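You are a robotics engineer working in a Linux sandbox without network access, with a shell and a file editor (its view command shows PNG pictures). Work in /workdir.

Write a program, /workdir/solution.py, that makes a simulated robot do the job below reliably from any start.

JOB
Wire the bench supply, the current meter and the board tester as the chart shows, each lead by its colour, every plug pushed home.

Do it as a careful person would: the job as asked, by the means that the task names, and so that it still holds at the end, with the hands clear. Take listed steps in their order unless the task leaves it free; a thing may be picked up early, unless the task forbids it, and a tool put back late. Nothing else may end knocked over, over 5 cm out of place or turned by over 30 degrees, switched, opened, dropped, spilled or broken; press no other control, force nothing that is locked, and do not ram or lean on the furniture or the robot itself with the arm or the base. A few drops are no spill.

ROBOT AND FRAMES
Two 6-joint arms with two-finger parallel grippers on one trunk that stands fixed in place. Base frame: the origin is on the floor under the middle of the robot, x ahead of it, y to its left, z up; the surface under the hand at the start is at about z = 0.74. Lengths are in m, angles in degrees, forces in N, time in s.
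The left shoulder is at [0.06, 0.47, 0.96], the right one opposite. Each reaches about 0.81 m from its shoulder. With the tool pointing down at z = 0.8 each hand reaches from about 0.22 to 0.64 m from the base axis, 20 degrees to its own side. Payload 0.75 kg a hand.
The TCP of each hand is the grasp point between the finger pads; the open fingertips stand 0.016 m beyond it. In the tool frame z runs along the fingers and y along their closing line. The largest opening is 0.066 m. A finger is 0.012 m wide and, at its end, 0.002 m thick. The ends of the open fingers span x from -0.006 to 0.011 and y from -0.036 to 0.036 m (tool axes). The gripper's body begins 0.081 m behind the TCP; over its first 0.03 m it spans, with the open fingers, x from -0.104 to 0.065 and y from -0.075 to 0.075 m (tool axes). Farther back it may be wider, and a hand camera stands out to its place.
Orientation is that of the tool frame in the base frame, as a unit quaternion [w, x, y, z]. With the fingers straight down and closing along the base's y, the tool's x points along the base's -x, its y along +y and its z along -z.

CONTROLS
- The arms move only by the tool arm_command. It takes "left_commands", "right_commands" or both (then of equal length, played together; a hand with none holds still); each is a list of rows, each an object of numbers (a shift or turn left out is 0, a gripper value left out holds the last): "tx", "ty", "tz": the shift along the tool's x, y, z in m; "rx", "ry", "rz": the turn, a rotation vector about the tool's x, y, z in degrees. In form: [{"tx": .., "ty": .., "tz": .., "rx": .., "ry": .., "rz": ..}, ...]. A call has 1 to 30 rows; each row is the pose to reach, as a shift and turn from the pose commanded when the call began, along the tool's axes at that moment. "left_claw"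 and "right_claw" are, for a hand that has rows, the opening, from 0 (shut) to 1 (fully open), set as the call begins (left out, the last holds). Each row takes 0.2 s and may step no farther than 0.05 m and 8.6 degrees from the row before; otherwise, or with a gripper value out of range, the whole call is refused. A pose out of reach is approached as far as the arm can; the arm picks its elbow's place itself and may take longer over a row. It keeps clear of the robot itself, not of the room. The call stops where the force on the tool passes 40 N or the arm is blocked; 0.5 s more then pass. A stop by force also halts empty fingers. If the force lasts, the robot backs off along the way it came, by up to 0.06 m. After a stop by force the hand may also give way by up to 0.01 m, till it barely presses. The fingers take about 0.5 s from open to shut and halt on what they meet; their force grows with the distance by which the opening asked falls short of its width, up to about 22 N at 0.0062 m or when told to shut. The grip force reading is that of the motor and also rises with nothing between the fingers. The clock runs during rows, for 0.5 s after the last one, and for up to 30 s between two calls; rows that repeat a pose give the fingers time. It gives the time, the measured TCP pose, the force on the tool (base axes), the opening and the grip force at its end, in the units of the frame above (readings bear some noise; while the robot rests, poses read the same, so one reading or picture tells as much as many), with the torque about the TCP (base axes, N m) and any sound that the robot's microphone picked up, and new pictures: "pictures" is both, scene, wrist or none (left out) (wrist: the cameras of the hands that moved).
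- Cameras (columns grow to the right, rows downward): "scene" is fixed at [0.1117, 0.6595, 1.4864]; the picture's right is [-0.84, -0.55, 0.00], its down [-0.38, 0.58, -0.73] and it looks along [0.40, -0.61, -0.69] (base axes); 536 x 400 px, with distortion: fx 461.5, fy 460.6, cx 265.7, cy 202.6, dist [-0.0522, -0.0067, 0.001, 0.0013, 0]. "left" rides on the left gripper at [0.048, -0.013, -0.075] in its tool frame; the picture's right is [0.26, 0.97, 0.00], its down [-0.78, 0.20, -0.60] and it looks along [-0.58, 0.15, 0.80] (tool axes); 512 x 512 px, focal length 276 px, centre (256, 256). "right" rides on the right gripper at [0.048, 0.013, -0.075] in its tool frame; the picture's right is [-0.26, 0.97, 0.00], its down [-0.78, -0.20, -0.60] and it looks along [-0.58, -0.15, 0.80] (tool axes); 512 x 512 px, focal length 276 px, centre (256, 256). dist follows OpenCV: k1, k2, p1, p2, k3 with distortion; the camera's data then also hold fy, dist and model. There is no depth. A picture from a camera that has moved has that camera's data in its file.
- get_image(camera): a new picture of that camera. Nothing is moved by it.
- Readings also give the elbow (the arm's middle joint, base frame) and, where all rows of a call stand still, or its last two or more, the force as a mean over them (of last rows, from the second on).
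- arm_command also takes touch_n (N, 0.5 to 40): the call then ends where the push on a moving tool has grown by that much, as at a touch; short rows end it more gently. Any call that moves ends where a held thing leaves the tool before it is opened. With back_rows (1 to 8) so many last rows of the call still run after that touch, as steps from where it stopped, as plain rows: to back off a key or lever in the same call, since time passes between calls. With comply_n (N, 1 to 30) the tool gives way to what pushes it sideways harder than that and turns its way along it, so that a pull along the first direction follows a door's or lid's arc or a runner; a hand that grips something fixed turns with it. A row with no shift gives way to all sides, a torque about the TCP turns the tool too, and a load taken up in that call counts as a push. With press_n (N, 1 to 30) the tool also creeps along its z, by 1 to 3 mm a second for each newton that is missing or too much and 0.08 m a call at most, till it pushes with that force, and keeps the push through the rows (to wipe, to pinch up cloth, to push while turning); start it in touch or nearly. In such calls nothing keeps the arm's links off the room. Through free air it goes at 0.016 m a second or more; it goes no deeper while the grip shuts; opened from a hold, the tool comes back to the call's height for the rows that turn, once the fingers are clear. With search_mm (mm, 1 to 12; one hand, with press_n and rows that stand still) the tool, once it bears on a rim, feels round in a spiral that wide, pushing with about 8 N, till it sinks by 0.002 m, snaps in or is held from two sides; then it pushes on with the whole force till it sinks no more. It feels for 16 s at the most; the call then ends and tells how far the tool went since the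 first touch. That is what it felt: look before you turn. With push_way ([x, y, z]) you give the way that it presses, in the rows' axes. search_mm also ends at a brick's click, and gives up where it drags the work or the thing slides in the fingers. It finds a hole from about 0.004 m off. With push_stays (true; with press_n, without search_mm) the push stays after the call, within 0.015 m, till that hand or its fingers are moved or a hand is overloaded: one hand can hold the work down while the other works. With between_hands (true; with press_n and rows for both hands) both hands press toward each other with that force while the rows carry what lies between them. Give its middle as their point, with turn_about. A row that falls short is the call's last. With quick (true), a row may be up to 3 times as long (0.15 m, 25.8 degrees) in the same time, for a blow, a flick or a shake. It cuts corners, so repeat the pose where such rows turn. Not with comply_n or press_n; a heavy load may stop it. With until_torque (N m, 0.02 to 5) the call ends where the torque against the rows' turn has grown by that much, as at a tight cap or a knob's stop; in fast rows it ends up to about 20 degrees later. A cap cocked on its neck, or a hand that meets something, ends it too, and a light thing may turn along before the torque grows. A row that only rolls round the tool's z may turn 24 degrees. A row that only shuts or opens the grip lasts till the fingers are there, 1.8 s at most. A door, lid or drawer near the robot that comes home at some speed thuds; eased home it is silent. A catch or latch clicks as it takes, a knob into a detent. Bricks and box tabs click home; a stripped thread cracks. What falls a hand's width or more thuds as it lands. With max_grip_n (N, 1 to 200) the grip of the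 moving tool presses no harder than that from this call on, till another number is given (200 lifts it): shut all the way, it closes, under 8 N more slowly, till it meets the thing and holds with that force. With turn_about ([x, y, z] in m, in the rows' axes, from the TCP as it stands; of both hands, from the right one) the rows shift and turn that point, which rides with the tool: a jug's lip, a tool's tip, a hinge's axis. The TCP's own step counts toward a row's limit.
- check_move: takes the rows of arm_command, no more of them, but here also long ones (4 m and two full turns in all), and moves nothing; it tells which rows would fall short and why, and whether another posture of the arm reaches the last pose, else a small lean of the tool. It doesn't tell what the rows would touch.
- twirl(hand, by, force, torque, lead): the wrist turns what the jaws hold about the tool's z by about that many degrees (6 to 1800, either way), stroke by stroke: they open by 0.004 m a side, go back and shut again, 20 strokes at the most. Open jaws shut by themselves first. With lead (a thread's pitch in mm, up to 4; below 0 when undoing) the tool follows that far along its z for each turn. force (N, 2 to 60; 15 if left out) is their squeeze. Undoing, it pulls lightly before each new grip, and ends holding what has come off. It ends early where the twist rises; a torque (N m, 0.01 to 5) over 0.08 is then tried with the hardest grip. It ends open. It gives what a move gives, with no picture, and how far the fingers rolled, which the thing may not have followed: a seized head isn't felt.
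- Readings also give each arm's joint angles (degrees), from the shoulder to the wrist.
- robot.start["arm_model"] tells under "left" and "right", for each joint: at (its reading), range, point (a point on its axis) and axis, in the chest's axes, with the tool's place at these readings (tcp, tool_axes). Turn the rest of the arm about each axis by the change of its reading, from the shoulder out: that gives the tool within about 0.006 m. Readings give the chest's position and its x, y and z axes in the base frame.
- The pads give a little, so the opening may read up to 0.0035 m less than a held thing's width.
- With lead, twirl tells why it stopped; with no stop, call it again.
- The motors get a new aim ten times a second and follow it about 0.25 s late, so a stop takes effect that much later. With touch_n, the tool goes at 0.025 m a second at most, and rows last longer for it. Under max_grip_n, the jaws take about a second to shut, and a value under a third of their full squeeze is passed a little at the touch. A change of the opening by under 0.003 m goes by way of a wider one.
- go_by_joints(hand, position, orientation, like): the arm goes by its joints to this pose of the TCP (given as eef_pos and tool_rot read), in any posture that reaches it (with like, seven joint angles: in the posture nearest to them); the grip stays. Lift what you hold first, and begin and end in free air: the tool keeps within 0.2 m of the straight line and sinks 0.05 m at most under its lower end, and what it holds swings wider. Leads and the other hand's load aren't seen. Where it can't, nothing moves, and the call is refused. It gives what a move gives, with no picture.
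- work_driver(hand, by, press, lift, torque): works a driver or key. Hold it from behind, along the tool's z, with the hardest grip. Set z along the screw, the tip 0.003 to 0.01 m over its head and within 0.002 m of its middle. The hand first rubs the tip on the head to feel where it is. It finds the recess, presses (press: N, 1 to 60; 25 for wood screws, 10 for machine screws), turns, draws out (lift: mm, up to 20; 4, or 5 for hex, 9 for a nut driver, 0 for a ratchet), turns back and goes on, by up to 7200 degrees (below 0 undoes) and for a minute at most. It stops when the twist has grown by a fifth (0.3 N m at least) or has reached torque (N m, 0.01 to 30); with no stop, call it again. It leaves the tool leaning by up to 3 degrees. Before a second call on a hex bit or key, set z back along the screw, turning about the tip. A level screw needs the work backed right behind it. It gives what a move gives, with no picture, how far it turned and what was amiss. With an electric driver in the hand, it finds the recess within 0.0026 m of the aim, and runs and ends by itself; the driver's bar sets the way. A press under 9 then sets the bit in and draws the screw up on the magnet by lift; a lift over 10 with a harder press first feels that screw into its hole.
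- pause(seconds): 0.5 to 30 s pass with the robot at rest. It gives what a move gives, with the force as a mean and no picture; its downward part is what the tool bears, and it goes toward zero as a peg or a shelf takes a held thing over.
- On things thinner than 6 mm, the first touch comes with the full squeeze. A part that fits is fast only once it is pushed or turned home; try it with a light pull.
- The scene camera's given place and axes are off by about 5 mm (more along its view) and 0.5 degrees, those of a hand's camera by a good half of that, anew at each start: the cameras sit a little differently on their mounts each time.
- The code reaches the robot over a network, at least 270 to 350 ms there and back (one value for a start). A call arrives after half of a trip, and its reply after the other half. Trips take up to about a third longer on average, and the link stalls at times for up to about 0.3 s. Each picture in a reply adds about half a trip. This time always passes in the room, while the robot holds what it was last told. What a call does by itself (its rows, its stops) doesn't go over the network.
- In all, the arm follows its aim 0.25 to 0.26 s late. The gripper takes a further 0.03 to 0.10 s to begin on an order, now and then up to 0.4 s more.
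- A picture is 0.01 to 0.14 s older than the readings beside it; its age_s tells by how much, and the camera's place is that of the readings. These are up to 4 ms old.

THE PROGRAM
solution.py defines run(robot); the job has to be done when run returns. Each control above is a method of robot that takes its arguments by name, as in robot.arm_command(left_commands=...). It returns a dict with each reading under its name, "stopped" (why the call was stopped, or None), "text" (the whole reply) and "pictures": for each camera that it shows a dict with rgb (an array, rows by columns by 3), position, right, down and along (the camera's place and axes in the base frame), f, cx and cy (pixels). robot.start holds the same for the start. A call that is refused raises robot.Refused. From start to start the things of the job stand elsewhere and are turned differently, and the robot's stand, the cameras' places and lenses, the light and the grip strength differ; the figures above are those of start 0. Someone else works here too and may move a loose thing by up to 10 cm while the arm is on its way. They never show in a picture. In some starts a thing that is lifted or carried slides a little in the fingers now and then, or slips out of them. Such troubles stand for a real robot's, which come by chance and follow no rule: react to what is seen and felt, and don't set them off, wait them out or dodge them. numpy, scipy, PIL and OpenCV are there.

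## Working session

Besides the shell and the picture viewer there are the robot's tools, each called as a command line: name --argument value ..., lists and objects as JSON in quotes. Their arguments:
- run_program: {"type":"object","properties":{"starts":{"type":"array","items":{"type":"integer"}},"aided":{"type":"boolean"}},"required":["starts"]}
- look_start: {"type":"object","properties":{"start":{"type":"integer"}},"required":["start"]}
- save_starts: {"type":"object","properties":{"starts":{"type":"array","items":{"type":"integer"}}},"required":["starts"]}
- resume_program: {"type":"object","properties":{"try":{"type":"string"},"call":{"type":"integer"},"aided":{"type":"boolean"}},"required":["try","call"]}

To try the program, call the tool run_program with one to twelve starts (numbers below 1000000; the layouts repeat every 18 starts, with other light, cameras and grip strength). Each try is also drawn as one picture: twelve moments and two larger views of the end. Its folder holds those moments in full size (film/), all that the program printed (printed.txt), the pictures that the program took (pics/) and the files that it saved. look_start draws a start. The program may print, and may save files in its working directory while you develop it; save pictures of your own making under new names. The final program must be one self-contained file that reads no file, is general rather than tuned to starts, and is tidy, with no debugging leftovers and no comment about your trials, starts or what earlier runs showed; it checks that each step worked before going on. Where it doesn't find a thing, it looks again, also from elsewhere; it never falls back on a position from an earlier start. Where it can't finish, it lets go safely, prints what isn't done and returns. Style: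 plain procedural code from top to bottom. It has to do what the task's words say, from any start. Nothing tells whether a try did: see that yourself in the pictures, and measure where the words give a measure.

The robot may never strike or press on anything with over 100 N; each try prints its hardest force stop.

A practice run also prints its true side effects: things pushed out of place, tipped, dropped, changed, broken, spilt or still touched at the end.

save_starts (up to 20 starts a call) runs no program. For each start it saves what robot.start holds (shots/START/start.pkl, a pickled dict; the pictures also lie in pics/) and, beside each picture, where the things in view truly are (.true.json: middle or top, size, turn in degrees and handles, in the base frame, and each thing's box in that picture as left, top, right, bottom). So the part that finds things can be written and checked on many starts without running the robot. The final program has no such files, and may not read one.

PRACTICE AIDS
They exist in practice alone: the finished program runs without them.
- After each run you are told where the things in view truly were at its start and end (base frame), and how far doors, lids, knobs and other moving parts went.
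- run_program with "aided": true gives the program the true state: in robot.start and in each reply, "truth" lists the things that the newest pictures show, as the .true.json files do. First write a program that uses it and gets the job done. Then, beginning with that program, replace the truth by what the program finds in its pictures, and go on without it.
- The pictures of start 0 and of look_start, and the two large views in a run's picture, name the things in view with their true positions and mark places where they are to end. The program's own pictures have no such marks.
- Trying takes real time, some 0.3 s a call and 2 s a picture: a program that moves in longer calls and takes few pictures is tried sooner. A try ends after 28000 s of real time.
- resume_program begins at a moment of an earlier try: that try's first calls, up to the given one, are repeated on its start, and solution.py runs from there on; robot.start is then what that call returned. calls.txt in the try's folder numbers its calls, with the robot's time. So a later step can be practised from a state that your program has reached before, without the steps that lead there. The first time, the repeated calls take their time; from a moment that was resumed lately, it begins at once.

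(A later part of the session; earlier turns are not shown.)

```bash
cd /workdir && cat parts/80_work.py
```

```text
# ---------------------------------------------------------------- picking up and putting down

def look_again(job, plan, lead, plug):
    """Hovers over the place where a plug was seen and gives its pose now, or None where it is gone."""
    view = look_from(job, plan.hand, hover_pose(plug, plan.grip), approach_gap(lead), 0.002)
    found = find_plugs(job, view, lead, expected=plug) if view else []
    best = max(found, key=lambda fit: fit.sureness - 3 * apart(fit.pose, plug), default=None)
    return best.pose if best and apart(best.pose, plug) < 0.12 else None


def holding(job, hand, lead):
    return -4 * MM < gap_now(job, hand) - plug_size(lead)[1] < 1.5 * MM


def load_of(job, hand, lead):
    return [place(job.arms[hand].held, part) for part in plug_parts(lead)]


def let_go(job, hand, lead):
    """Opens the fingers a little and draws them away from the plug."""
    set_gap(job, hand, approach_gap(lead) + 2 * MM)
    job.arms[hand].held = None
    position, axes = pose_now(job, hand)
    upward = UP - axes[2, 1] * axes[:, 1]
    go(job, hand, (position + 0.032 * upward - 0.012 * axes[:, 2], axes), stride=0.02)


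def close_on(job, hand, lead, plug, grip):
    """Shuts the fingers on a plug and notes its pose in the tool's frame; tells whether they hold it."""
    if not (set_gap(job, hand, 0.0) and holding(job, hand, lead)):
        return False
    position = compose(invert(plug), pose_now(job, hand))[0] @ grip_frame(grip) * (1, 0, 1)
    job.arms[hand].held = invert((position, grip_frame(grip).T @ grip[1]))
    return True


def pick_up(job, hand, lead, plug, grip):
    """Comes down on a plug that the hand hovers over, looks once more, grips and lifts it."""
    above = over_plug(plug, grip, 0.016)
    if not (go(job, hand, above, stride=0.015) and settle(job, hand, above[0], 0.8 * MM)):
        return False
    view = look(job, hand)
    fit = fit_plug(lead, view, camera_of(job, view), plug, (3, 2, 1, 1, 2, 4), ((0, 0),), lead == "white")
    plug = level(job, lead, fit.pose)
    return (fit.share > 0.4 and go(job, hand, over_plug(plug, grip, -2 * MM), stride=0.006)
            and close_on(job, hand, lead, plug, grip)
            and go(job, hand, hover_pose(plug, grip), stride=0.02) and holding(job, hand, lead))


def carry(job, hand, lead, pose, rise, picture=False):
    """Takes the held plug over this tool pose and lowers it there; tells whether it is still held."""
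    return (travel(job, hand, raised(pose, rise), load=load_of(job, hand, lead))
            and go(job, hand, pose, picture=picture, stride=0.015) and holding(job, hand, lead))


def measure_held(job, hand, lead):
    """Finds the plug's pose in the fingers with the hand camera; tells whether it could be made out."""
    arm, view = job.arms[hand], look(job, hand)
    for spread, starts, enough in (
            ((1.5, 0.5, 1, 2, 10, 1.5), [(0, tilt) for tilt in (0, -10, 10)], 0.7),
            ((4, 0.5, 3, 5, 25, 2), [(along, tilt) for along in (0, -6, 6) for tilt in (0, -15, 15, -35, 35)], 0.5)):
        fit = fit_plug(lead, view, arm.mount, arm.held, spread, starts, lead == "white", PINCH)
        if fit.share > enough and fit.count > 30:
            arm.held = fit.pose
            return True
    return False


def nudge(job, lead, plug, backward):
    """Draws the fingertips across a plug: one on its edge tips over, one in a tight place comes out of it.

    Gives the pose at which it should lie then, or None where the fingers cannot get at it.
    """
    middle, yaw = place(plug, MIDDLE) * (1, 1, 0), heading(plug[1]) % 180 - 90
    height, stroke = (11.5 * MM, 12 * MM) if on_edge(plug) else (2 * MM, 45 * MM)
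    way = about_z(yaw)[:, 0] * (1 if (middle[0] < 0.33) != (backward and on_edge(plug)) else -1)
    for run_up in np.array([20, 16, 13, 10, 7, 4, 1]) * MM:
        for hand in sorted(HANDS, key=lambda hand: -SIDE[hand] * middle[1]):
            for pitch in (10, 25, -10, -25):
                axes = tool_axes(yaw, pitch)
                start = middle - run_up * way - axes @ FINGER[0][:2].mean(axis=0), axes
                start = raised(start, job.table + height - lowest(start, finger_parts(NUDGE_GAP)))
                end = start[0] + (run_up + stroke) * way, axes
                stops = [raised(start, 0.04), start, end, raised(end, 0.04)]
                if all(feasible(job, hand, stop, NUDGE_GAP, 1 * MM) for stop in stops):
                    use(job, hand)
                    if travel(job, hand, stops[0], NUDGE_GAP):
                        for stop in stops[1:]:
                            go(job, hand, stop, stride=0.008)
                    return level(job, lead, (plug[0] + stroke * way, plug[1]))
    return None


def tow(job, lead, plug):
    """Pulls a plug into the open by its cable; gives the pose at which it should lie then, or None."""
    pull = np.array([np.clip(0.33 - plug[0][0], -0.07, 0.07), 0, 0])
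    for back in np.arange(0.03, 0.1, 0.01):
        stub = shifted(level(job, lead, plug), (-back, 0, 0))
        for hand in sorted(HANDS, key=lambda hand: -SIDE[hand] * stub[0][1]):
            for grip in [grip_pose(lead, pitch, roll) for roll in (0, -12, 12) for pitch in (15, 30, 45, 0)]:
                goal = stub[0] + pull, stub[1]
                if all(can_grip(job, hand, lead, pose, grip, 0.002) for pose in (stub, goal)):
                    use(job, hand)
                    if travel(job, hand, hover_pose(stub, grip), approach_gap(lead)):
                        if go(job, hand, over_plug(stub, grip, -2 * MM), stride=0.008) and set_gap(job, hand, 0.0):
                            go(job, hand, over_plug(goal, grip, 6 * MM), stride=0.008)
                        let_go(job, hand, lead)
                    return level(job, lead, (plug[0] + pull, plug[1]))
    return None


def outward(socket):
    """1 for a lead's left socket, -1 for its right one."""
    return 1 if socket == sockets_of(socket[0])[0] else -1


def apron_edge(job):
    """The loops of the plugged leads come to rest between this x and the instruments."""
    return min(box[0][0] for box in job.boxes.values()) - APRON


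def spots_before(job, socket, near):
    """Costs and poses for a plug on the table between y = near and its socket, within reach of its other end."""
    lead, front = socket[0], socket_pose(job, *socket)[0]
    anchors = [socket_pose(job, *other)[0] for other in sockets_of(lead) if other != socket and other in job.filled]
    return [(8 * abs(y - front[1]) + 6 * abs(y - near) + 8 * abs(x - front[0] + 0.11),
             level(job, lead, (np.array([x, y, 0]), about_z(yaw * outward(socket)))))
            for x in front[0] - np.arange(0.08, 0.21, 0.015)
            for y in np.arange(min(near, front[1]) - 0.08, max(near, front[1]) + 0.08, 0.02)
            if all(np.hypot(*(anchor[:2] - (x, y))) < np.linalg.norm(anchor - front) + 0.05 for anchor in anchors)
            for yaw in (0, 30, 60, 85)]


def spots_aside(job, socket, near):
    """Costs and poses for a plug off the apron, best a little outward of y = near, which keeps its lead straight."""
    side, edge = outward(socket), apron_edge(job)
    return [(50 * abs(step - 0.025) + 10 * abs(edge - 0.03 - x),
             level(job, socket[0], (np.array([x, near + side * step, 0]), about_z(90 * side))))
            for x in np.arange(edge - 0.01, 0.215, -0.006) for step in np.arange(-0.05, 0.1, 0.015)]


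def crowding(job, plug):
    """How much already lies where this plug and the fingers beside it would be."""
    footprint = np.array([(x, y, 0) for x in range(-40, 17, 2) for y in range(-16, 17, 2)]) * MM
    cells = np.round((place(plug, footprint)[:, :2] - AREA_CORNER) / MM).astype(int)
    clutter = job.clutter[tuple(np.clip(cells, 0, np.subtract(AREA_CELLS, 1)).T)].mean()
    return clutter + sum(max(0, 0.5 - apart(plug, other) / 0.1) for poses in job.lying.values() for other in poses)


def laying_pose(job, hand, lead, plug):
    """The tool's pose that lays the held plug on the table at this pose, or None where it cannot go there."""
    held = job.arms[hand].held
    fingers, parts = invert(held)[1][:, 2], load_of(job, hand, lead) + finger_parts(gap_now(job, hand))
    for roll in (0, -9, 9, -18, 18):
        axes = tool_axes(heading(plug[1]), np.clip(np.degrees(np.arctan2(fingers[0], -fingers[2])), -10, 45), roll)
        pose = place(plug, MIDDLE) - axes @ place(held, MIDDLE), axes
        pose = raised(pose, job.table + 1 * MM - lowest(pose, parts))
        if all(feasible(job, hand, raised(pose, rise), approach_gap(lead), 0.012) for rise in (0, 0.06)):
            return pose
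    return None


def put_down(job, hand, socket, spots, origin=None):
    """Lays the held plug on the best of these spots; where its cable holds it back, at its origin or just below."""
    lead, options = socket[0], []
    for cost, plug in sorted(((cost + 25 * crowding(job, plug), plug) for cost, plug in spots), key=lambda s: s[0]):
        if len(options) < 15 and laying_pose(job, hand, lead, plug):
            plan = direct_grip(job, socket, plug)
            options.append((cost + (plan.cost / 2 if plan else 15), plug))
    for plug in (min(options, key=lambda option: option[0], default=(0, origin))[1], origin, None):
        plug = plug or level(job, lead, compose(pose_now(job, hand), job.arms[hand].held))
        pose = holding(job, hand, lead) and laying_pose(job, hand, lead, plug)
        if pose and carry(job, hand, lead, pose, 0.06):
            job.lying[lead].append(plug)
            break
    let_go(job, hand, lead)


def take(job, socket, direct, wary):
    """Finds the loose plug that is meant for this socket and picks it up, trying anew after each mishap.

    With direct, it prefers a grip that can push the plug home. With wary, it takes a shallow one where a deep one
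    might pinch another cable. Gives the plan that worked, or None.
    """
    lead, missed, surveys, hemmed = socket[0], 0, 0, False
    lost = len(job.lying[lead]) < len(open_sockets(job, lead))
    for attempt in range(14):
        if lost and surveys < 3:
            survey(job, [lead], [lead])
            surveys, lost = surveys + 1, False
        lying = job.lying[lead]
        if not lying:
            return None
        lying.sort(key=lambda pose: pose[0][1] * outward(socket))
        believed, shallow = lying.pop(), hemmed != (missed % 3 == 2)
        plan = not on_edge(believed) and (direct and not shallow and direct_grip(job, socket, believed)
                                          or lifting_grip(job, socket, believed, shallow))
        if plan:
            plug = look_again(job, plan, lead, believed)
        else:
            plug = attempt < 8 and nudge(job, lead, believed, attempt % 4 > 1) or tow(job, lead, believed)
        if not plug:
            job.mistaken.append((lead, believed))
            lost = True
            continue
        lost = any(apart(pose, plug) < 0.02 for pose in lying)
        lying[:] = [pose for pose in lying if apart(pose, plug) > 0.02] + [plug]
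        if lost or not plan or on_edge(plug) or apart(plug, believed) > 0.015:
            continue
        if wary and cable_beside(job, look(job, plan.hand), lead, plug):
            wary, hemmed = False, True
            continue
        if can_grip(job, plan.hand, lead, plug, plan.grip, 0.002):
            if pick_up(job, plan.hand, lead, plug, plan.grip):
                plan.origin = lying.pop()
                return plan
            let_go(job, plan.hand, lead)
        missed += 1
    return None


# ---------------------------------------------------------------- pushing home

def push_lead(hand, joints, force):
    """By how much the aim of each joint must lead it for the tool to push with this force."""
    points, axes, pose = arm_chain(hand, joints)
    return np.degrees(np.cross(axes, pose[0] - points) @ force / STIFFNESS)


def push(job, hand, socket, home, run_up=()):
    """Moves the held plug along its socket's axis toward the tool pose home; gives how deep its tip got.

    The joints are soft and stick, so the run-up keeps them all moving one way and corrects their aim
    at each of its stops. The force then grows only as the tip gets in, till the plug snaps home or stalls.
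    """
    arm, length, way = job.arms[hand], plug_size(socket[0])[0], socket_pose(job, *socket)[1][:, 0]
    tip, snaps = place(arm.held, np.array([length, 0, 0])), job.snaps

    def lag(depth):
        return place(home, tip) + (depth - length) * way - place(pose_now(job, hand), tip)

    def on_axis(depth):
        return joints_for(arm, (home[0] + (depth - length) * way, home[1]))

    def correction(shift):
        now = joints_now(job, hand)
        return with_position(hand, now, forward(hand, now)[0] + shift) - now

    down, up = slack(hand, on_axis(0))
    lead, trim = np.where(on_axis(0) > on_axis(-5 * MM), up, down), np.zeros(6)
    for depth in run_up:
        if not send(job, hand, [on_axis(depth) + lead + trim] * 2):
            return -way @ lag(0)
        trim = np.clip(trim + 0.6 * correction(lag(depth)), -0.5, 0.5)
    depth, force, stalls = -way @ lag(0), 0.0, 0
    for _ in range(25):
        goal, snapped = on_axis(depth + 2.5 * MM), job.snaps > snaps
        aim = goal + lead + trim + push_lead(hand, goal, force * way) + 0.5 * correction(lag(0)[2] * UP)
        if not send(job, hand, [aim] * 2):
            break
        gain, depth = -way @ lag(0) - depth, -way @ lag(0)
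        give = np.linalg.norm(forward(hand, goal + push_lead(hand, goal, 16 * way))[0] - forward(hand, goal)[0]) / 16
        most = min(np.interp(depth, (1 * MM, 3 * MM, 6 * MM), (2.5, 7, 16)), LONGEST_LEAD / give)
        stalls = stalls + 1 if gain < 0.3 * MM and force >= most - 0.5 else 0
        if snapped or stalls == 2 or depth > length + 4 * MM:
            break
        force = float(np.clip(force + 1.5 * (2 - gain / MM), 0, most))
    if arm.aim_known:
        now = joints_now(job, hand)
        send(job, hand, list(np.linspace(arm.aim, now + np.mean(slack(hand, now), axis=0), 6)[1:]))
    if job.snaps > snaps:
        job.snapped.add(socket)
    return depth


def insert(job, hand, socket):
    """Carries the held plug to its socket and pushes it in; tells whether it sticks there."""
    lead, arm = socket[0], job.arms[hand]
    length, axis = plug_size(lead)[0], socket_pose(job, *socket)

    def lined_up(back):
        option = insertion_roll(job, hand, socket, invert(arm.held))
        return option and line_up(job, socket, option[1], invert(arm.held), back)

    if not (lined_up(0) and carry(job, hand, lead, lined_up(0.09), 0.02, picture=True)
            and measure_held(job, hand, lead)):
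        return False
    for offset in np.array([(0, 0, 0), (0, 0, 0.7), (0, 0, -0.7)]) * MM:
        if not (lined_up(0) and go(job, hand, lined_up(length + 0.024), picture=True, stride=0.015)
                and holding(job, hand, lead)):
            return False
        measure_held(job, hand, lead)
        learn_from(job, look(job, hand))
        home = lined_up(0)
        if not home:
            return False
        push(job, hand, socket, (home[0] + offset, home[1]), np.array([-13, -8.5, -4.5, -1.5]) * MM)
        if socket in job.snapped or not holding(job, hand, lead):
            return socket in job.snapped
        measure_held(job, hand, lead)
        seat = compose(invert(axis), compose(pose_now(job, hand), arm.held))
        if seat[0][0] + length > 5 * MM and np.linalg.norm(seat[0][1:]) < 2.5 * MM:
            return True
        position, axes = pose_now(job, hand)
        go(job, hand, (position - 0.025 * axis[1][:, 0], axes), stride=0.01)
    return False


# ---------------------------------------------------------------- checking

def fit_seated(job, view, socket):
    """The fit of a plug that sticks in this socket or hangs from its mouth; its pose is counted from home."""
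    lead, name = socket
    camera, outline, tip = camera_of(job, view), front_outline(name), np.array([plug_size(lead)[0], 0, 0])
    front = fit_pose([view], [camera], job.boxes[name], lambda *_: outline, (0.7, 0.7, 0.4, 0.1, 0.1, 0.2), (3, 2, 2))
    home = shifted(front.pose, [0, BOXES[name][2][lead], 0])
    fit = fit_plug(lead, view, camera, home, (8, 0.4, 0.3, 2 if lead == "white" else 15, 2, 2),
                   [(-back, 0) for back in (0, 3, 6, 9, 12)], pivot=np.zeros(3))
    if fit.share < 0.5:
        hanging = fit_plug(lead, view, camera, shifted(compose(home, ((2 * MM, 0, 0), about_y(-20))), -tip),
                           (3, 1, 1, 10, 15, 10), [(0, tilt) for tilt in (-20, -10, 0, 10)], pivot=tip)
        fit = hanging if hanging.share > 0.55 else fit
    fit.pose = compose(invert(home), fit.pose)
    return fit


def inspect(job, hand, socket):
    """The pose, counted from home, of the plug that sticks in this socket, or None where none is seen."""
    fits = []
    for yaw, pitch in ((-40, 15), (0, 20), (40, 20), (-40, 25), (-60, 30), (0, 35)):
        if len(fits) < 3 and all(fit.share < 0.55 for fit in fits):
            pose = compose(socket_pose(job, *socket), (MIDDLE, tool_axes(yaw * SIDE[hand], pitch)))
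            view = look_from(job, hand, shifted(pose, [-0.008, 0, -0.062]), 0.04)
            fits += [fit_seated(job, view, socket)] if view else []
    best = max(fits, key=lambda fit: fit.share * (fit.count > 30), default=None)
    return best.pose if best and best.count > 30 and best.share > 0.42 else None


def grip_seated(job, hand, socket, seat):
    """Takes a fresh, deep grip on the plug that sticks in this socket; tells whether the fingers hold it."""
    lead, droop = socket[0], np.degrees(np.arcsin(seat[1][2, 0]))
    plug = compose(socket_pose(job, *socket), (seat[0], about_z(heading(seat[1])) @ about_y(-droop)))
    for roll in (0,) if lead == "white" else (0, -10, 10, -20, 20):
        for pitch in (30, 35, 40, 45):
            grip = grip_pose(lead, pitch - droop, roll, 0.011)
            pose = over_plug(plug, grip, 0, 2 * MM)
            above = raised(shifted(pose, (0, 0, -0.012)), 0.025)
            if all(feasible(job, hand, stop, approach_gap(lead), 0.001, socket) for stop in (pose, above)):
                return (travel(job, hand, above, approach_gap(lead)) and go(job, hand, pose, stride=0.012)
                        and settle(job, hand, pose[0], 1 * MM) and close_on(job, hand, lead, plug, grip))
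    return False


def make_fast(job, hand, socket):
    """Looks at a socket: a plug short of home is pushed on, one that hangs askew is taken out and laid down.

    Tells whether the plug was found home, with nothing to do.
    """
    lead, length = socket[0], plug_size(socket[0])[0]
    job.home.discard(socket)
    for attempt in range(4):
        seat = inspect(job, hand, socket)
        if not seat:
            job.filled.discard(socket)
            job.snapped.discard(socket)
            break
        job.filled.add(socket)
        back, way = -seat[0][0], socket_pose(job, *socket)[1][:, 0]
        if back < 1 * MM and (socket in job.snapped or attempt > 0):
            job.home.add(socket)
            job.snapped.add(socket)
            return attempt == 0
        if grip_seated(job, hand, socket, seat):
            position, axes = pose_now(job, hand)
            if seat[1][0, 0] < np.cos(np.radians(8)) or back > length - 2 * MM:
                job.filled.discard(socket)
                job.snapped.discard(socket)
                go(job, hand, (position - 0.05 * way, axes), stride=0.01)
                put_down(job, hand, socket, spots_before(job, socket, position[1]))
                break
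            push(job, hand, socket, (position + back * way, axes))
        let_go(job, hand, lead)
    return False


# ---------------------------------------------------------------- the job

def clear_apron(job, lead):
    """Moves a loose lead away from the instruments, where the loop of another one would come to trap it."""
    moved = False
    for socket in sockets_of(lead) if len(open_sockets(job, lead)) == 2 else ():
        plugs = sorted(job.lying[lead], key=lambda pose: pose[0][1] * outward(socket))
        if plugs and place(plugs[-1], MIDDLE)[0] > apron_edge(job) + 0.01:
            plan, moved = take(job, socket, False, True), True
            if plan:
                put_down(job, plan.hand, socket, spots_aside(job, socket, plan.origin[0][1]), plan.origin)
    if moved:
        survey(job, list(PLUGS), [])


def plug_in(job, socket):
    """Brings a loose plug of this socket's lead home; one that is gripped awkwardly is first laid down anew."""
    lead = socket[0]
    for attempt in range(7):
        plan = socket not in job.filled and take(job, socket, True, attempt < 2)
        if not plan:
            return
        hand = plan.hand
        if not (plan.direct and insert(job, hand, socket)) and holding(job, hand, lead):
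            put_down(job, hand, socket, spots_before(job, socket, pose_now(job, hand)[0][1]), plan.origin)
            continue
        let_go(job, hand, lead)
        if socket in job.snapped:
            job.filled.add(socket)
        else:
            make_fast(job, hand, socket)


def nearer_hand(job, socket):
    grip = grip_pose(socket[0], 30)
    return min(HANDS, key=lambda hand: (insertion_roll(job, hand, socket, grip) or (100,))[0]
               - SIDE[hand] * socket_pose(job, *socket)[0][1])


def wire(job):
    """Plugs in the leads, from the nearest to the instruments to the farthest, then checks every socket."""
    survey(job, list(PLUGS), list(PLUGS))
    leads = sorted(PLUGS, key=lambda lead: -np.mean([pose[0][0] for pose in job.lying[lead]] or [0]))
    sockets = sorted((socket for lead in leads for socket in sockets_of(lead)),
                     key=lambda socket: socket_pose(job, *socket)[0][1])
    for _ in range(4):
        for rank, lead in enumerate(leads):
            if open_sockets(job, lead):
                for later in reversed(leads[rank + 1:]):
                    clear_apron(job, later)
                for socket in sorted(sockets_of(lead), key=lambda socket: socket[1] != "supply"):
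                    plug_in(job, socket)
                survey(job, list(PLUGS), leads[rank + 1:rank + 2])
        if all([make_fast(job, nearer_hand(job, socket), socket) for socket in sockets]):
            return


def run(robot):
    job = new_job(robot)
    for hand in HANDS:
        park(job, hand)
    unsure = [hand for hand in HANDS if not learn_arm(job, hand)]
    if all(learn_arm(job, hand) for hand in unsure):
        wire(job)
    else:
        print("The three instruments could not all be made out.")
    park(job, job.busy)
    undone = [" at the ".join(socket) for lead in PLUGS for socket in sockets_of(lead) if socket not in job.home]
    print("Not plugged home: " + ", ".join(undone) if undone else "All five leads are plugged home.")
```

```bash
cd /workdir && cat parts/62_plan.py parts/50_motion.py parts/20_kin.py
```

```text
# ---------------------------------------------------------------- keeping clear

def block(ranges):
    return np.array([(x, y, z) for x in ranges[0] for y in ranges[1] for z in ranges[2]]) * MM


def case_corners(name):
    half = BOXES[name][1] / 2 / MM + 2
    return block(((0, 120), (-half, half), (-44, 28)))


def socket_pose(job, lead, name):
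    return shifted(job.boxes[name], [0, BOXES[name][2][lead], 0])


def obstacles(job, spared=None):
    """The corners of the deck, the instruments and the plugs that sit in them."""
    things = [block(DECK)] + [place(pose, case_corners(name)) for name, pose in job.boxes.items()]
    things += [place(socket_pose(job, *socket), block(((-50, 0), (-8, 8), (-6, 6))))
               for socket in job.filled if socket != spared]
    return np.array(things)


def hand_parts(gap):
    return finger_parts(gap) + [block(ranges) for ranges in HAND_BLOCKS]


def clearance(pose, parts, things):
    """At least how far the convex parts, carried at this pose, stay from all the things."""
    ways = block([(-1, 0, 1)] * 3)
    ways = np.vstack([ways, ways @ pose[1].T, np.cross(ways[:, None], pose[1].T).reshape(-1, 3)])
    lengths = np.linalg.norm(ways, axis=1)
    ways = (ways[lengths > 1e-6] / lengths[lengths > 1e-6, None]).T
    nearest = np.array([(place(pose, part) @ ways).min(axis=0) for part in parts])
    return (nearest[:, None] - (things @ ways).max(axis=1)).max(axis=2).min()


def lowest(pose, parts):
    return place(pose, np.vstack(parts))[:, 2].min()


def feasible(job, hand, pose, gap, margin, spared=None):
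    return (reachable(joints_for(job.arms[hand], pose))
            and clearance(pose, hand_parts(gap), obstacles(job, spared)) > margin)


def raised(pose, rise):
    return pose[0] + rise * UP, pose[1]


def route(job, hand, goal, parts):
    """Joint angles that lead to the goal joints clear of everything, as low and as straight as may be."""
    arm, things, start = job.arms[hand], obstacles(job), joints_now(job, hand)
    ends = [true_pose(arm, start), true_pose(arm, goal)]
    margin = min([0.012] + [clearance(pose, parts, things) - 0.002 for pose in ends])
    floor = min([job.table + 0.04] + [lowest(pose, parts) - 0.004 for pose in ends])
    detours = [[joints_for(arm, (np.array([0.35, y, job.table + 0.14]), tool_axes(0, 10)))]
               for y in ((ends[0][0][1] + ends[1][0][1]) / 2, 0.22 * SIDE[hand])]
    for detour in [[]] + detours:
        for height in job.table + np.array([0, 0.075, 0.1, 0.13, 0.17]):
            stops = [joints_for(arm, raised(pose, max(0, height - pose[0][2]))) for pose in ends]
            stops = [start, stops[0], *detour, stops[1], goal]
            path = [joints for a, b in zip(stops, stops[1:]) if np.abs(a - b).max() > 0.01
                    for joints in glide(hand, a, b)]
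            poses = [true_pose(arm, joints) for joints in path]
            if (all(reachable(joints, 6) for joints in path) and all(lowest(pose, parts) > floor for pose in poses)
                    and all(clearance(pose, parts, things) > margin for pose in poses)):
                return path or [goal]
    return None


def travel(job, hand, pose, gap=None, picture=False, load=()):
    """Takes the hand, with the parts in load, to a true pose by a clear way; tells whether it got there."""
    arm = job.arms[hand]
    if not arm.aim_known:
        take_aim(job, hand)
    goal = joints_for(arm, pose)
    path = route(job, hand, goal, hand_parts(max(gap or 0, gap_now(job, hand))) + list(load))
    if path is None:
        return False
    leads = np.linspace(arm.aim - joints_now(job, hand), aim_for(job, hand, goal) - goal, len(path) + 1)[1:]
    path = list(path + leads)
    return send(job, hand, path + path[-1:] * 2, gap, picture) and arrived(job, hand, pose)


# ---------------------------------------------------------------- choosing grips

def grip_pose(lead, pitch, roll=0, depth=None):
    """The tool's pose in a plug's frame: the fingertips are just behind the shoulder, depth below the axis."""
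    _, width, height = plug_size(lead)
    axes = tool_axes(0, pitch, roll)
    tips = np.vstack(finger_parts(width, [FINGER[0][[0, 1, 3, 5]]])) @ axes.T
    rise = -(depth or height / 2) - tips[:, 2].min()
    return np.array([-5.5 * MM - tips[:, 0].max(), -rise * np.tan(np.radians(roll)), rise]), axes


def grip_frame(grip):
    """The plug's axes once it has rolled to lie flat against the pads."""
    return np.c_[(1, 0, 0), grip[1][:, 1], np.cross((1, 0, 0), grip[1][:, 1])]


def approach_gap(lead):
    return plug_size(lead)[1] + 8 * MM


def over_plug(plug, grip, rise, back=0.0):
    """The tool's pose on its way down to a grip."""
    return compose(shifted(plug, grip_frame(grip) @ (-back, 0, rise)), grip)


def hover_pose(plug, grip):
    return over_plug(plug, grip, 0.05, 0.015)


def can_grip(job, hand, lead, plug, grip, margin):
    return all(feasible(job, hand, pose, approach_gap(lead), margin)
               for pose in (compose(plug, grip), over_plug(plug, grip, 0.016), hover_pose(plug, grip)))


def line_up(job, socket, roll, grip, back):
    """The tool's pose that holds a plug on its socket's axis, so far short of home."""
    return compose(compose(socket_pose(job, *socket), (np.array([-back, 0, 0]), turn([roll, 0, 0]))), grip)


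def insertion_roll(job, hand, socket, grip):
    """The cost and the roll about its axis with which this hand best pushes a plug home, or None."""
    options = []
    for roll in (0,) if socket[0] == "white" else (0, -10, 10, -20, 20):
        poses = [line_up(job, socket, roll, grip, back) for back in (-0.002, 0.05, 0.1)]
        if all(feasible(job, hand, pose, approach_gap(socket[0]), 0, socket) for pose in poses):
            joints = np.array([joints_for(job.arms[hand], pose) for pose in poses])
            cramped = max(0, 50 - joints[:, 2].min()) / 5 + max(0, 20 - joints[:, 4].min()) / 4
            options.append((abs(roll) / 10 + cramped, roll))
    return min(options, default=None)


def direct_grip(job, socket, plug):
    """The hand and the grip that take this plug from the table straight into the socket, or None."""
    lead, options = socket[0], []
    for hand in HANDS:
        for pitch in (30, 35, 25, 40, 20):
            insertion = insertion_roll(job, hand, socket, grip_pose(lead, pitch))
            for roll in (0, -6, 6, -12, 12, -18, 18)[:5 if lead == "white" else 7] if insertion else ():
                grip = grip_pose(lead, pitch, roll)
                if can_grip(job, hand, lead, plug, grip, 0.006):
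                    cost = insertion[0] + abs(pitch - 30) / 5 + abs(roll) / 2
                    options.append(SimpleNamespace(cost=cost, hand=hand, grip=grip, direct=True))
                    break
    return min(options, key=lambda option: option.cost, default=None)


def lifting_grip(job, socket, plug, shallow):
    """The hand and the grip that at least lift this plug, or None; a shallow grip stays above the cables."""
    lead = socket[0]
    hands = sorted(HANDS, key=lambda hand: -SIDE[hand] * (plug[0][1] + socket_pose(job, *socket)[0][1]))
    for margin in (0.006, 0.003):
        for roll in sorted(range(-36, 37, 4), key=abs):
            depth = plug_size(lead)[2] / 2 - shallow * np.interp(abs(roll), (12, 24), (5.5, 2)) * MM
            for hand in hands:
                for pitch in (15, 5, 25, 35, -10, 45):
                    grip = grip_pose(lead, pitch, roll, depth)
                    if can_grip(job, hand, lead, plug, grip, margin):
                        return SimpleNamespace(hand=hand, grip=grip, direct=False)
    return None


# ---------------------------------------------------------------- moving

def joints_now(job, hand):
    return inverse(hand, read_pose(job.reply, hand))


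def pose_now(job, hand):
    return true_pose(job.arms[hand], joints_now(job, hand))


def gap_now(job, hand):
    return job.reply[hand + "_finger_gap"]


def reachable(joints, leeway=0):
    """Inside the joint ranges, and away from the stretched elbow and the straight wrist."""
    return bool(np.all(joints >= np.subtract((-170, -95, 31, -150, 10, -168), leeway))
                and np.all(joints <= np.add((170, 63, 168, 150, 119, 168), leeway)))


def with_position(hand, joints, position):
    """The same wrist angles, with the first three joints changed so that the tool is at position."""
    joints = joints.copy()
    for _ in range(4):
        points, axes, pose = arm_chain(hand, joints)
        step = np.linalg.lstsq(np.cross(axes[:3], pose[0] - points[:3]).T, position - pose[0], rcond=None)[0]
        joints[:3] += np.clip(np.degrees(step), -15, 15)
    return joints


def glide(hand, start, goal, stride=0.035):
    """Joint angles for the rows of a straight, eased move; the wrist joints turn evenly."""
    begin, end = forward(hand, start), forward(hand, goal)
    sweep = max(np.linalg.norm(turn_between(begin[1], end[1])), np.abs(goal - start).max())
    count = int(np.ceil(1.3 * max(np.linalg.norm(end[0] - begin[0]) / stride, sweep / 6, 0.1)))
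    shares = np.arange(1, count + 1) / count
    shares -= 0.3 * np.sin(2 * np.pi * shares) / (2 * np.pi)
    return [with_position(hand, start + share * (goal - start), begin[0] + share * (end[0] - begin[0]))
            for share in shares]


def take_aim(job, hand):
    """Rows count from the last command, which is unknown at first and after a stop: this sets a known one."""
    arm, now = job.arms[hand], joints_now(job, hand)
    aim = now + np.mean(slack(hand, now), axis=0)
    position, axes = forward(hand, aim)
    x, y, z, w = Rotation.from_matrix(axes).as_quat()
    try:
        job.reply = job.robot.go_by_joints(hand=hand, position=position.tolist(), orientation=[w, x, y, z],
                                           like=job.reply[hand + "_joint angles"])
        arm.aim, arm.aim_known = aim, not job.reply["stopped"]
    except job.robot.Refused:
        arm.aim = now


def send(job, hand, path, gap=None, picture=False):
    """Plays the rows that lead through these joint angles; tells whether they ran to their end."""
    arm = job.arms[hand]
    if not arm.aim_known:
        take_aim(job, hand)
    poses = [forward(hand, arm.aim)]
    for joints in path:
        pose, last = forward(hand, joints), poses[-1]
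        shift, twist = pose[0] - last[0], turn_between(last[1], pose[1])
        count = int(max(np.linalg.norm(shift) / 0.045, np.linalg.norm(twist) / 8)) + 1
        poses += [(last[0] + shift * k / count, last[1] @ turn(twist * k / count)) for k in range(1, count + 1)]
    while len(poses) > 1:
        origin, rows = poses[0], []
        for position, axes in poses[1:31]:
            twist = turn_between(origin[1], axes)
            rows.append(dict(zip(("tx", "ty", "tz", "rx", "ry", "rz"),
                                 np.r_[origin[1].T @ (position - origin[0]), twist].tolist())))
            if np.linalg.norm(twist) > 120:
                break
        poses = poses[len(rows):]
        order = {hand + "_commands": rows, "pictures": "wrist" if picture and len(poses) == 1 else "none"}
        if gap is not None:
            order[hand + "_claw"] = min(1.0, gap / OPEN_GAP)
        try:
            job.reply = job.robot.arm_command(**order)
        except job.robot.Refused as refusal:
            print("A move was refused:", refusal)
            job.reply = dict(job.reply, stopped="refused", heard=None)
        job.snaps += "snap" in str(job.reply.get("heard"))
        if job.reply["stopped"]:
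            arm.aim, arm.aim_known = joints_now(job, hand), False
            return False
    arm.aim = path[-1]
    return True


def slack(hand, joints):
    """By how much each joint's aim must differ from its angle to turn it down, and to turn it up."""
    points = arm_chain(hand, joints)[0]
    reach = np.linalg.norm((points[3] - points[0])[:2])
    return (np.array([-0.08, 0.3 - 4.3 * reach, -0.65, -0.15, -0.1, -0.15]),
            np.array([0.06, 0.15 - 1.15 * reach, -0.08, 0.15, 0.1, 0.15]))


def aim_for(job, hand, goal):
    """The joint angles to command so that the joints, with their weight and friction, come to rest at goal."""
    now = joints_now(job, hand)
    down, up = slack(hand, goal)
    lead = np.clip(job.arms[hand].aim - now, down - 0.5, up + 0.4)
    lead = np.where(np.abs(goal - now) > 2, (down + up) / 2, lead)
    lead = np.where(goal > now + 0.02, np.maximum(lead, up), lead)
    return goal + np.where(goal < now - 0.02, np.minimum(lead, down), lead)


def arrived(job, hand, pose):
    """An arm that falls short of a pose also leaves its command there."""
    arm = job.arms[hand]
    arm.aim_known &= bool(np.linalg.norm(pose_now(job, hand)[0] - pose[0]) < 0.015)
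    return arm.aim_known


def go(job, hand, pose, gap=None, picture=False, stride=0.035):
    """A straight move to a true pose of the tool; tells whether it got there."""
    arm = job.arms[hand]
    path = glide(hand, arm.aim, aim_for(job, hand, joints_for(arm, pose)), stride)
    return send(job, hand, path + path[-1:] * 2, gap, picture) and arrived(job, hand, pose)


def set_gap(job, hand, gap):
    if not job.arms[hand].aim_known:
        take_aim(job, hand)
    return send(job, hand, [job.arms[hand].aim] * 4, gap)


def settle(job, hand, position, tolerance):
    """Nudges the first three joints till the tool is at position; tells whether nothing stopped them."""
    arm = job.arms[hand]
    for _ in range(4):
        if np.linalg.norm(pose_now(job, hand)[0] - position) < tolerance:
            break
        goal = with_position(hand, joints_now(job, hand) + arm.offsets, position - arm.shift) - arm.offsets
        if not send(job, hand, [np.r_[aim_for(job, hand, goal)[:3], arm.aim[3:]]] * 2):
            return False
    return True


def look(job, hand):
    """The newest picture of this hand's camera; one is taken if the last reply holds none."""
    if hand not in job.reply.get("pictures", {}):
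        send(job, hand, [job.arms[hand].aim], picture=True)
    return view_of(job, job.reply, hand)


# ---------------------------------------------------------------- poses and arm geometry

def turn(vector):
    """The rotation matrix of a rotation vector in degrees."""
    return cv2.Rodrigues(np.radians(np.asarray(vector, float)))[0]


def turn_between(a, b):
    """The rotation vector, along the axes of a, that turns a into b."""
    return Rotation.from_matrix(a.T @ b).as_rotvec(degrees=True)


def about_z(angle):
    c, s = np.cos(np.radians(angle)), np.sin(np.radians(angle))
    return np.array([[c, -s, 0], [s, c, 0], [0, 0, 1]])


def about_y(angle):
    c, s = np.cos(np.radians(angle)), np.sin(np.radians(angle))
    return np.array([[c, 0, s], [0, 1, 0], [-s, 0, c]])


def compose(a, b):
    """Poses are pairs of position and axes; this gives pose b, known in the frame of a, in the outer frame."""
    return a[0] + a[1] @ b[0], a[1] @ b[1]


def invert(a):
    return -a[1].T @ a[0], a[1].T


def place(pose, points):
    return points @ pose[1].T + pose[0]


def shifted(pose, shift):
    """The pose moved along its own axes."""
    return pose[0] + pose[1] @ shift, pose[1]


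def heading(axes):
    return np.degrees(np.arctan2(axes[1, 0], axes[0, 0]))


def tool_axes(yaw, pitch, roll=0):
    """Fingers down, leaning forward by pitch, rolled about the forward line, which points along yaw."""
    return about_z(yaw) @ turn([roll, 0, 0]) @ about_y(-pitch) @ np.diag([-1.0, 1.0, -1.0])


def arm_chain(hand, joints):
    """A point on each joint's axis, the axes, and the tool pose."""
    sign = -SIDE[hand]
    waist = about_z(sign * joints[0])
    upper = waist @ about_y(joints[1])
    fore = upper @ about_y(joints[2])
    rolled = fore @ about_z(sign * joints[3])
    tool = rolled @ about_y(joints[4]) @ about_z(sign * joints[5])
    shoulder = np.array([0.06, 0.47 * SIDE[hand], 0.96])
    elbow = shoulder + upper @ [0.06, 0, 0.3]
    wrist = elbow + 0.3 * fore[:, 2]
    tcp = wrist + 0.2 * tool[:, 2]
    axes = [sign * UP, waist[:, 1], waist[:, 1], sign * fore[:, 2], rolled[:, 1], sign * tool[:, 2]]
    return np.array([shoulder, shoulder, elbow, wrist, wrist, tcp]), np.array(axes), (tcp, tool)


def forward(hand, joints):
    return arm_chain(hand, joints)[2]


def inverse(hand, pose):
    """The joint angles for a tool pose; beyond reach, those of the stretched arm."""
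    sign = -SIDE[hand]
    wrist = pose[0] - 0.2 * pose[1][:, 2] - [0.06, 0.47 * SIDE[hand], 0.96]
    upper, offset = np.hypot(0.06, 0.3), np.arctan2(0.06, 0.3)
    bend = np.arccos(np.clip((wrist @ wrist - upper ** 2 - 0.09) / (0.6 * upper), -1, 1))
    lean = np.arctan2(np.hypot(*wrist[:2]), wrist[2]) - np.arctan2(0.3 * np.sin(bend), upper + 0.3 * np.cos(bend))
    waist = np.arctan2(wrist[1], wrist[0])
    m = (about_z(np.degrees(waist)) @ about_y(np.degrees(lean + bend))).T @ pose[1]
    return np.degrees([sign * waist, lean - offset, bend + offset, sign * np.arctan2(m[1, 2], m[0, 2]),
                       np.arccos(np.clip(m[2, 2], -1, 1)), sign * np.arctan2(m[2, 1], -m[2, 0])])


def read_pose(reply, hand):
    w, x, y, z = reply[hand + "_tool_rot"]
    return np.array(reply[hand + "_eef_pos"], float), Rotation.from_quat([x, y, z, w]).as_matrix()
```

```bash
cd /workdir && ls && ls runs 2>/dev/null | head -50; cat dev/wrap.py; cat dev/ev.py; cat dev/t33.py dev/t34.py dev/t46.py dev/lib.py
```

```text
dev
parts
pics
runs
shots
solution.py
start0
v
002_start1
003_start0
004_start0
005_start0
006_start0
007_start0
008_start0
009_start0
010_start0
011_start10
011_start14
011_start17
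011_start4
012_start0
013_start0
013_start10
013_start4
014_start0
015_start0
016_start0
016_start10
016_start12
016_start16
017_start2
017_start28
017_start3
017_start30
017_start34
017_start5
017_start6
017_start7
018_start28
019_start10
019_start12
020_start11
020_start13
020_start15
020_start19
020_start22
020_start32
020_start35
020_start46
020_start48
020_start8
020_start9


# ---- dev wrapper
import pickle as _pickle, traceback as _traceback, time as _time
class _Tap:
    def __init__(s, robot):
        s._r = robot; s.start = robot.start; s.Refused = robot.Refused; s.log = [dict(robot.start, call=('start', {}), tag='')]
    def __getattr__(s, name):
        f = getattr(s._r, name)
        def g(**kw):
            if len(s.log) > 1 and _JOB: s.log[-1]['aim'] = {h: a.aim.copy() for h, a in _JOB[0].arms.items()}
            try: r = f(**kw)
            except s.Refused as e:
                _EV.append(f'{len(s.log)} REFUSED {name} {e}'); raise
            e = dict(r, call=(name, kw), tag=_STACK[-1] if _STACK else '')
            e['pictures'] = {k: dict(p, rgb=cv2.imencode('.png', p['rgb'])[1]) for k, p in r.get('pictures', {}).items()}
            if e['pictures'] and _JOB: e['state'] = _pickle.dumps(SimpleNamespace(arms=_JOB[0].arms, boxes=_JOB[0].boxes, table=_JOB[0].table, filled=_JOB[0].filled, lying=_JOB[0].lying, mistaken=_JOB[0].mistaken, snapped=_JOB[0].snapped))
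            if r.get('stopped') or r.get('heard'): _EV.append(f"{len(s.log)} {'  '*len(_STACK)}! {r.get('heard') or ''} {r.get('stopped') or ''}")
            s.log.append(e)
            return r
        return g
_JOB, _EV, _STACK, _TAP, _FITS = [], [], [], [], []
def _fmt(x):
    if isinstance(x, tuple) and len(x) == 2 and isinstance(x[1], np.ndarray) and x[1].shape == (3, 3):
        return '(%.1f,%.1f,%.1f h%.0f t%.0f%s)' % (*(x[0] / MM), heading(x[1]), np.degrees(np.arcsin(np.clip(x[1][2, 0], -1, 1))), ' EDGE' * on_edge(x))
    if isinstance(x, (float, np.floating)): return '%.1f' % (x / MM)
    if isinstance(x, tuple) and isinstance(x[0], str): return '-'.join(x)
    if isinstance(x, list): return '[' + ' '.join(map(_fmt, x)) + ']'
    if isinstance(x, SimpleNamespace) and hasattr(x, 'grip'):
        return '%s p%.0f r%.0f %s' % (x.hand, np.degrees(np.arcsin(x.grip[1][0, 2])), np.degrees(np.arcsin(x.grip[1][2, 1])), 'direct' if x.direct else 'FETCH')
    if isinstance(x, (SimpleNamespace, np.ndarray)): return ''
    return str(x)
def _trace(name, args=(), extra=None, quiet=False):
    f = globals()[name]
    def g(*a, **k):
        if quiet and _STACK[-1:] != ['take']: return f(*a, **k)
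        n, at, nf = len(_TAP[0].log), len(_EV), len(_FITS)
        head = f"{n} {'  '*len(_STACK)}{name} {' '.join(_fmt(a[i]) for i in args)}"
        _EV.append(head); _STACK.append(name)
        before = a[0].arms[a[1]].held if name == 'measure_held' else None
        try: r = f(*a, **k)
        finally: _STACK.pop()
        fits = ' '.join('%d/%.2f' % x for x in _FITS[nf:][-4:]) if name in ('look_again', 'pick_up', 'measure_held', 'inspect') else ''
        _EV[at] = f"{head} -> {_fmt(r)} {fits} {extra(a, before) if extra else ''}"
        return r
    globals()[name] = g
def _held(a, before):
    m = compose(invert(shifted(before, PINCH)), shifted(a[0].arms[a[1]].held, PINCH))
    return f"{(m[0] / MM).round(1)} {turn_between(np.eye(3), m[1]).round(1)}"
_fit_plug = fit_plug
def fit_plug(*a, **k):
    r = _fit_plug(*a, **k); _FITS.append((r.count, r.share)); return r
for _n, _a in (('learn_arm', (1,)), ('look_again', (3,)), ('pick_up', ()), ('nudge', (2,)), ('tow', (2,)), ('cable_beside', ()), ('take', (1,)), ('clear_apron', (1,)), ('push', ()), ('insert', ()), ('inspect', (2,)),
               ('grip_seated', ()), ('make_fast', (2,)), ('plug_in', (1,))): _trace(_n, _a)
_trace('survey', (1,), lambda a, _: ' '.join(_fmt(a[0].lying[l]) for l in a[1]))
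_trace('measure_held', (), _held)
_trace('put_down', (), lambda a, _: _fmt(a[0].lying[a[2][0]][-1:]))
_trace('close_on', (), lambda a, _: 'gap %.1f off %s' % (gap_now(a[0], a[1]) / MM, ((compose(invert(a[3]), pose_now(a[0], a[1]))[0] - a[4][0]) / MM).round(1)))
_trace('direct_grip', quiet=True); _trace('lifting_grip', quiet=True)
def _moan(name):
    f = globals()[name]
    def g(*a, **k):
        r = f(*a, **k)
        if not r: _EV.append(f"{len(_TAP[0].log)} {'  '*len(_STACK)}! {name} failed {_fmt(a[2]) if name == 'arrived' else ''} at {_fmt(pose_now(a[0], a[1]))}")
        return r
    globals()[name] = g
_moan('route'); _moan('arrived')
_run, _new_job = run, new_job
def new_job(robot):
    _JOB[:] = [_new_job(robot)]
    return _JOB[0]
def run(robot):
    tap = _Tap(robot); _TAP[:] = [tap]
    try:
        _run(tap)
    except Exception:
        print(_traceback.format_exc()[-1500:])
    finally:
        open('events.txt', 'w').write('\n'.join(_EV) + '\n')
        if _JOB: tap.log[-1]['aim'] = {h: a.aim.copy() for h, a in _JOB[0].arms.items()}
        _pickle.dump(tap.log, open('log.pkl', 'wb'))
        if _JOB:
            print('snapped', len(_JOB[0].snapped), 'calls', len(tap.log), 'cpu', round(_time.process_time()))
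            _JOB[0].robot = _JOB[0].reply = None; _pickle.dump(_JOB[0], open('job.pkl', 'wb'))
"""ev.py RUN [a b]: events; uneventful plug_ins are folded"""
import sys,re
T=open(f'/workdir/runs/{sys.argv[1]}/events.txt').read().split('\n')
if len(sys.argv)>2:
    for l in T:
        if l and int(sys.argv[2])<=int(l.split()[0])<=int(sys.argv[3]): print(re.sub(r',74\d\.\d| t-?0\b| -> None(?=\s*$)','',l)[:150].rstrip())
    sys.exit()
blocks=[]
for l in T:
    if not l: continue
    if re.match(r'\d+ \S',l): blocks.append([])
    blocks[-1].append(l)
for b in blocks:
    head=b[0].split();code=''
    if head[1]=='learn_arm' and head[4]=='True' and len(b)==1: continue
    for l in b[1:]:
        w=l.split();res=l.split('->')[1].split()[0] if '->' in l else ''
        bad=res in('None','False')
        c={'look_again':'L','pick_up':'P','insert':'I','put_down':'D','survey':'S','inspect':'v','grip_seated':'G','push':'p','measure_held':'','lifting_grip':'F' if head[1]=='plug_in' or bad else '','close_on':'','direct_grip':'','make_fast':'','nudge':'N','tow':'T','cable_beside':'' if bad else 'H','take':''}.get(w[1],'?'+w[1])
        if w[1]=='!': c={'snap':'*','pop':'<pop>','thud':'<thud>','route':'<route>','arrived':'<arr>'}.get(w[2],'<stop>' if 'force' in l else '<blocked>' if 'blocked' in l else '<left>')
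        if w[1]=='measure_held' and bad: c='m'
        if w[1]=='close_on' and bad: c='c'
        code+=c+('-' if bad and c and c not in 'DS' else '')
    if head[1]=='make_fast' and code=='v' or head[1] in('clear_apron','plug_in','survey') and not code: continue
    print(head[0],{'plug_in':'','clear_apron':'~','make_fast':'?'}.get(head[1],head[1])+head[2][:10],code[:150],end=' | ')
print()
"""t33.py RUN lead x y calls...: top view and likeness round a place"""
from an import *
L,job=open_run(sys.argv[1]);lead=sys.argv[2];ims=[];P=np.array([float(sys.argv[3]),float(sys.argv[4])])
for i in map(int,sys.argv[5:]):
    r=L[i]
    if not r.get('pictures'): continue
    vars(job).update(vars(pickle.loads(r['state'])))
    v=view_of(job,r,hand_of(r));im,valid,o=top_view(job,v);cam=camera_of(job,v)
    c=np.round((P-o)/MM).astype(int)+80
    if not (80<c[1]<880 and valid[c[0]-80,c[1]-80]): continue
    G=[(round(s,2),(p[0][:2]/MM).round(),round(heading(p[1]))) for s,p in plug_guesses(job,lead,im,valid,o) if np.linalg.norm(p[0][:2]-P)<.04]
    F=[(round(f.sureness,2),(f.pose[0][:2]/MM).round(),round(heading(f.pose[1])),round(f.pose[1][2,1])) for f in find_plugs(job,v,lead,(im,valid,o))]
    print(i,G,'F',F)
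    cut=lambda a:cv2.resize(np.pad(a,((80,80),(80,80),(0,0)))[c[0]-60:c[0]+35,c[1]-40:c[1]+40][::-1,::-1],None,fx=2.4,fy=2.4,interpolation=cv2.INTER_NEAREST)
    a=cut((im[...,::-1]*200*valid[...,None]).clip(0,255).astype(np.uint8));cv2.putText(a,str(i),(2,14),0,.5,(0,255,0))
    ims+=[a,cut(np.dstack([likeness(lead,im,valid)*255]*3).astype(np.uint8))]
mont(ims,'v/a.png',8)
"""t34.py lead RUN...: all detections in survey / look_again pictures; crops of the doubtful ones"""
from an import *
from t30 import show
lead=sys.argv[1];R=[]
for run in sys.argv[2:]:
    run,_,top=run.partition(':');L,job=open_run(run)
    for i,r in enumerate(L[:int(top or 9999)]):
        if r.get('pictures') and r['tag'] in('survey','look_again'):
            vars(job).update(vars(pickle.loads(r['state'])));v=view_of(job,r,hand_of(r))
            for f in find_plugs(job,v,lead):
                if in_work_area(job,f.pose):
                    im=show(v,job,f.pose,lead);cv2.putText(im,f"{run[9:]}/{i} {f.sureness:.2f} {'E'*on_edge(f.pose)}",(2,16),0,.55,(0,0,255),2);R.append((f.sureness,on_edge(f.pose),im))
R.sort(key=lambda a:a[0]);print(len(R),[f"{a[0]:.2f}{'E'*a[1]}" for a in R])
mont([a[2] for a in R if a[0]<.75 or a[1]][-54:],'v/a.png',9,.85)
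"""t46.py RUN lead calls...: the held plug's fit drawn over the picture"""
from an import *
L,job=open_run(sys.argv[1]);lead=sys.argv[2];ims=[]
for i in map(int,sys.argv[3:]):
    r=L[i];vars(job).update(vars(pickle.loads(r['state'])));h=hand_of(r);v=view_of(job,r,h);arm=job.arms[h]
    fit=fit_plug(lead,v,arm.mount,arm.held,(1.5,.5,1,2,10,1.5),[(0,t) for t in(0,-10,10)],lead=='white',PINCH)
    loc=compose(invert(arm.mount),fit.pose);o=plug_outline(lead,v,loc,lead=='white');e=find_edges(v,loc,o,2);err=edge_errors(v,loc,e)
    c=project(v,place(loc,MIDDLE)).astype(int);box=(c[0]-60,c[1]-70,c[0]+60,c[1]+60);im=zoom(bgr(v),box,4,.7,0)
    px=project(v,place(loc,e.points));good=(abs(err)<1)&(e.weight>.5)
    dots(im,px[good],box,4);dots(im,px[~good],box,4,(255,0,255));ims.append(im[::-1,::-1]);print(i,fit.share,fit.count,np.mean(e.weight),np.mean(abs(err)<1))
mont(ims,'v/a.png',4)
import glob,os,pickle,sys
def source(upto=99):
    return ''.join(open(f).read() for f in sorted(glob.glob('/workdir/parts/*.py')) if int(os.path.basename(f)[:2])<=upto)
exec(compile(source(),'/tmp/sol_all.py','exec'),globals())
open('/tmp/sol_all.py','w').write(source())
np.set_printoptions(suppress=True,precision=2,linewidth=220,floatmode='fixed')
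from mont import mont
from zoom import zoom
def dots(im,pix,box,s,col=(0,255,0),r=1):
    for u,v in pix:
        if np.isfinite(u) and abs(u)<5000 and abs(v)<5000: cv2.circle(im,(int(((u-box[0]+.5)*s-.5)*8),int(((v-box[1]+.5)*s-.5)*8)),r*8,col,-1,cv2.LINE_AA,3)
def bgr(view): return view.image.clip(0,255).astype(np.uint8)[...,::-1].copy()
def load(run):
    L=pickle.load(open(f'/workdir/runs/{run}/log.pkl','rb'))
    for r in L:
        for p in r.get('pictures',{}).values():
            if p['rgb'].ndim<3: p['rgb']=cv2.imdecode(p['rgb'],1)
    return L
```

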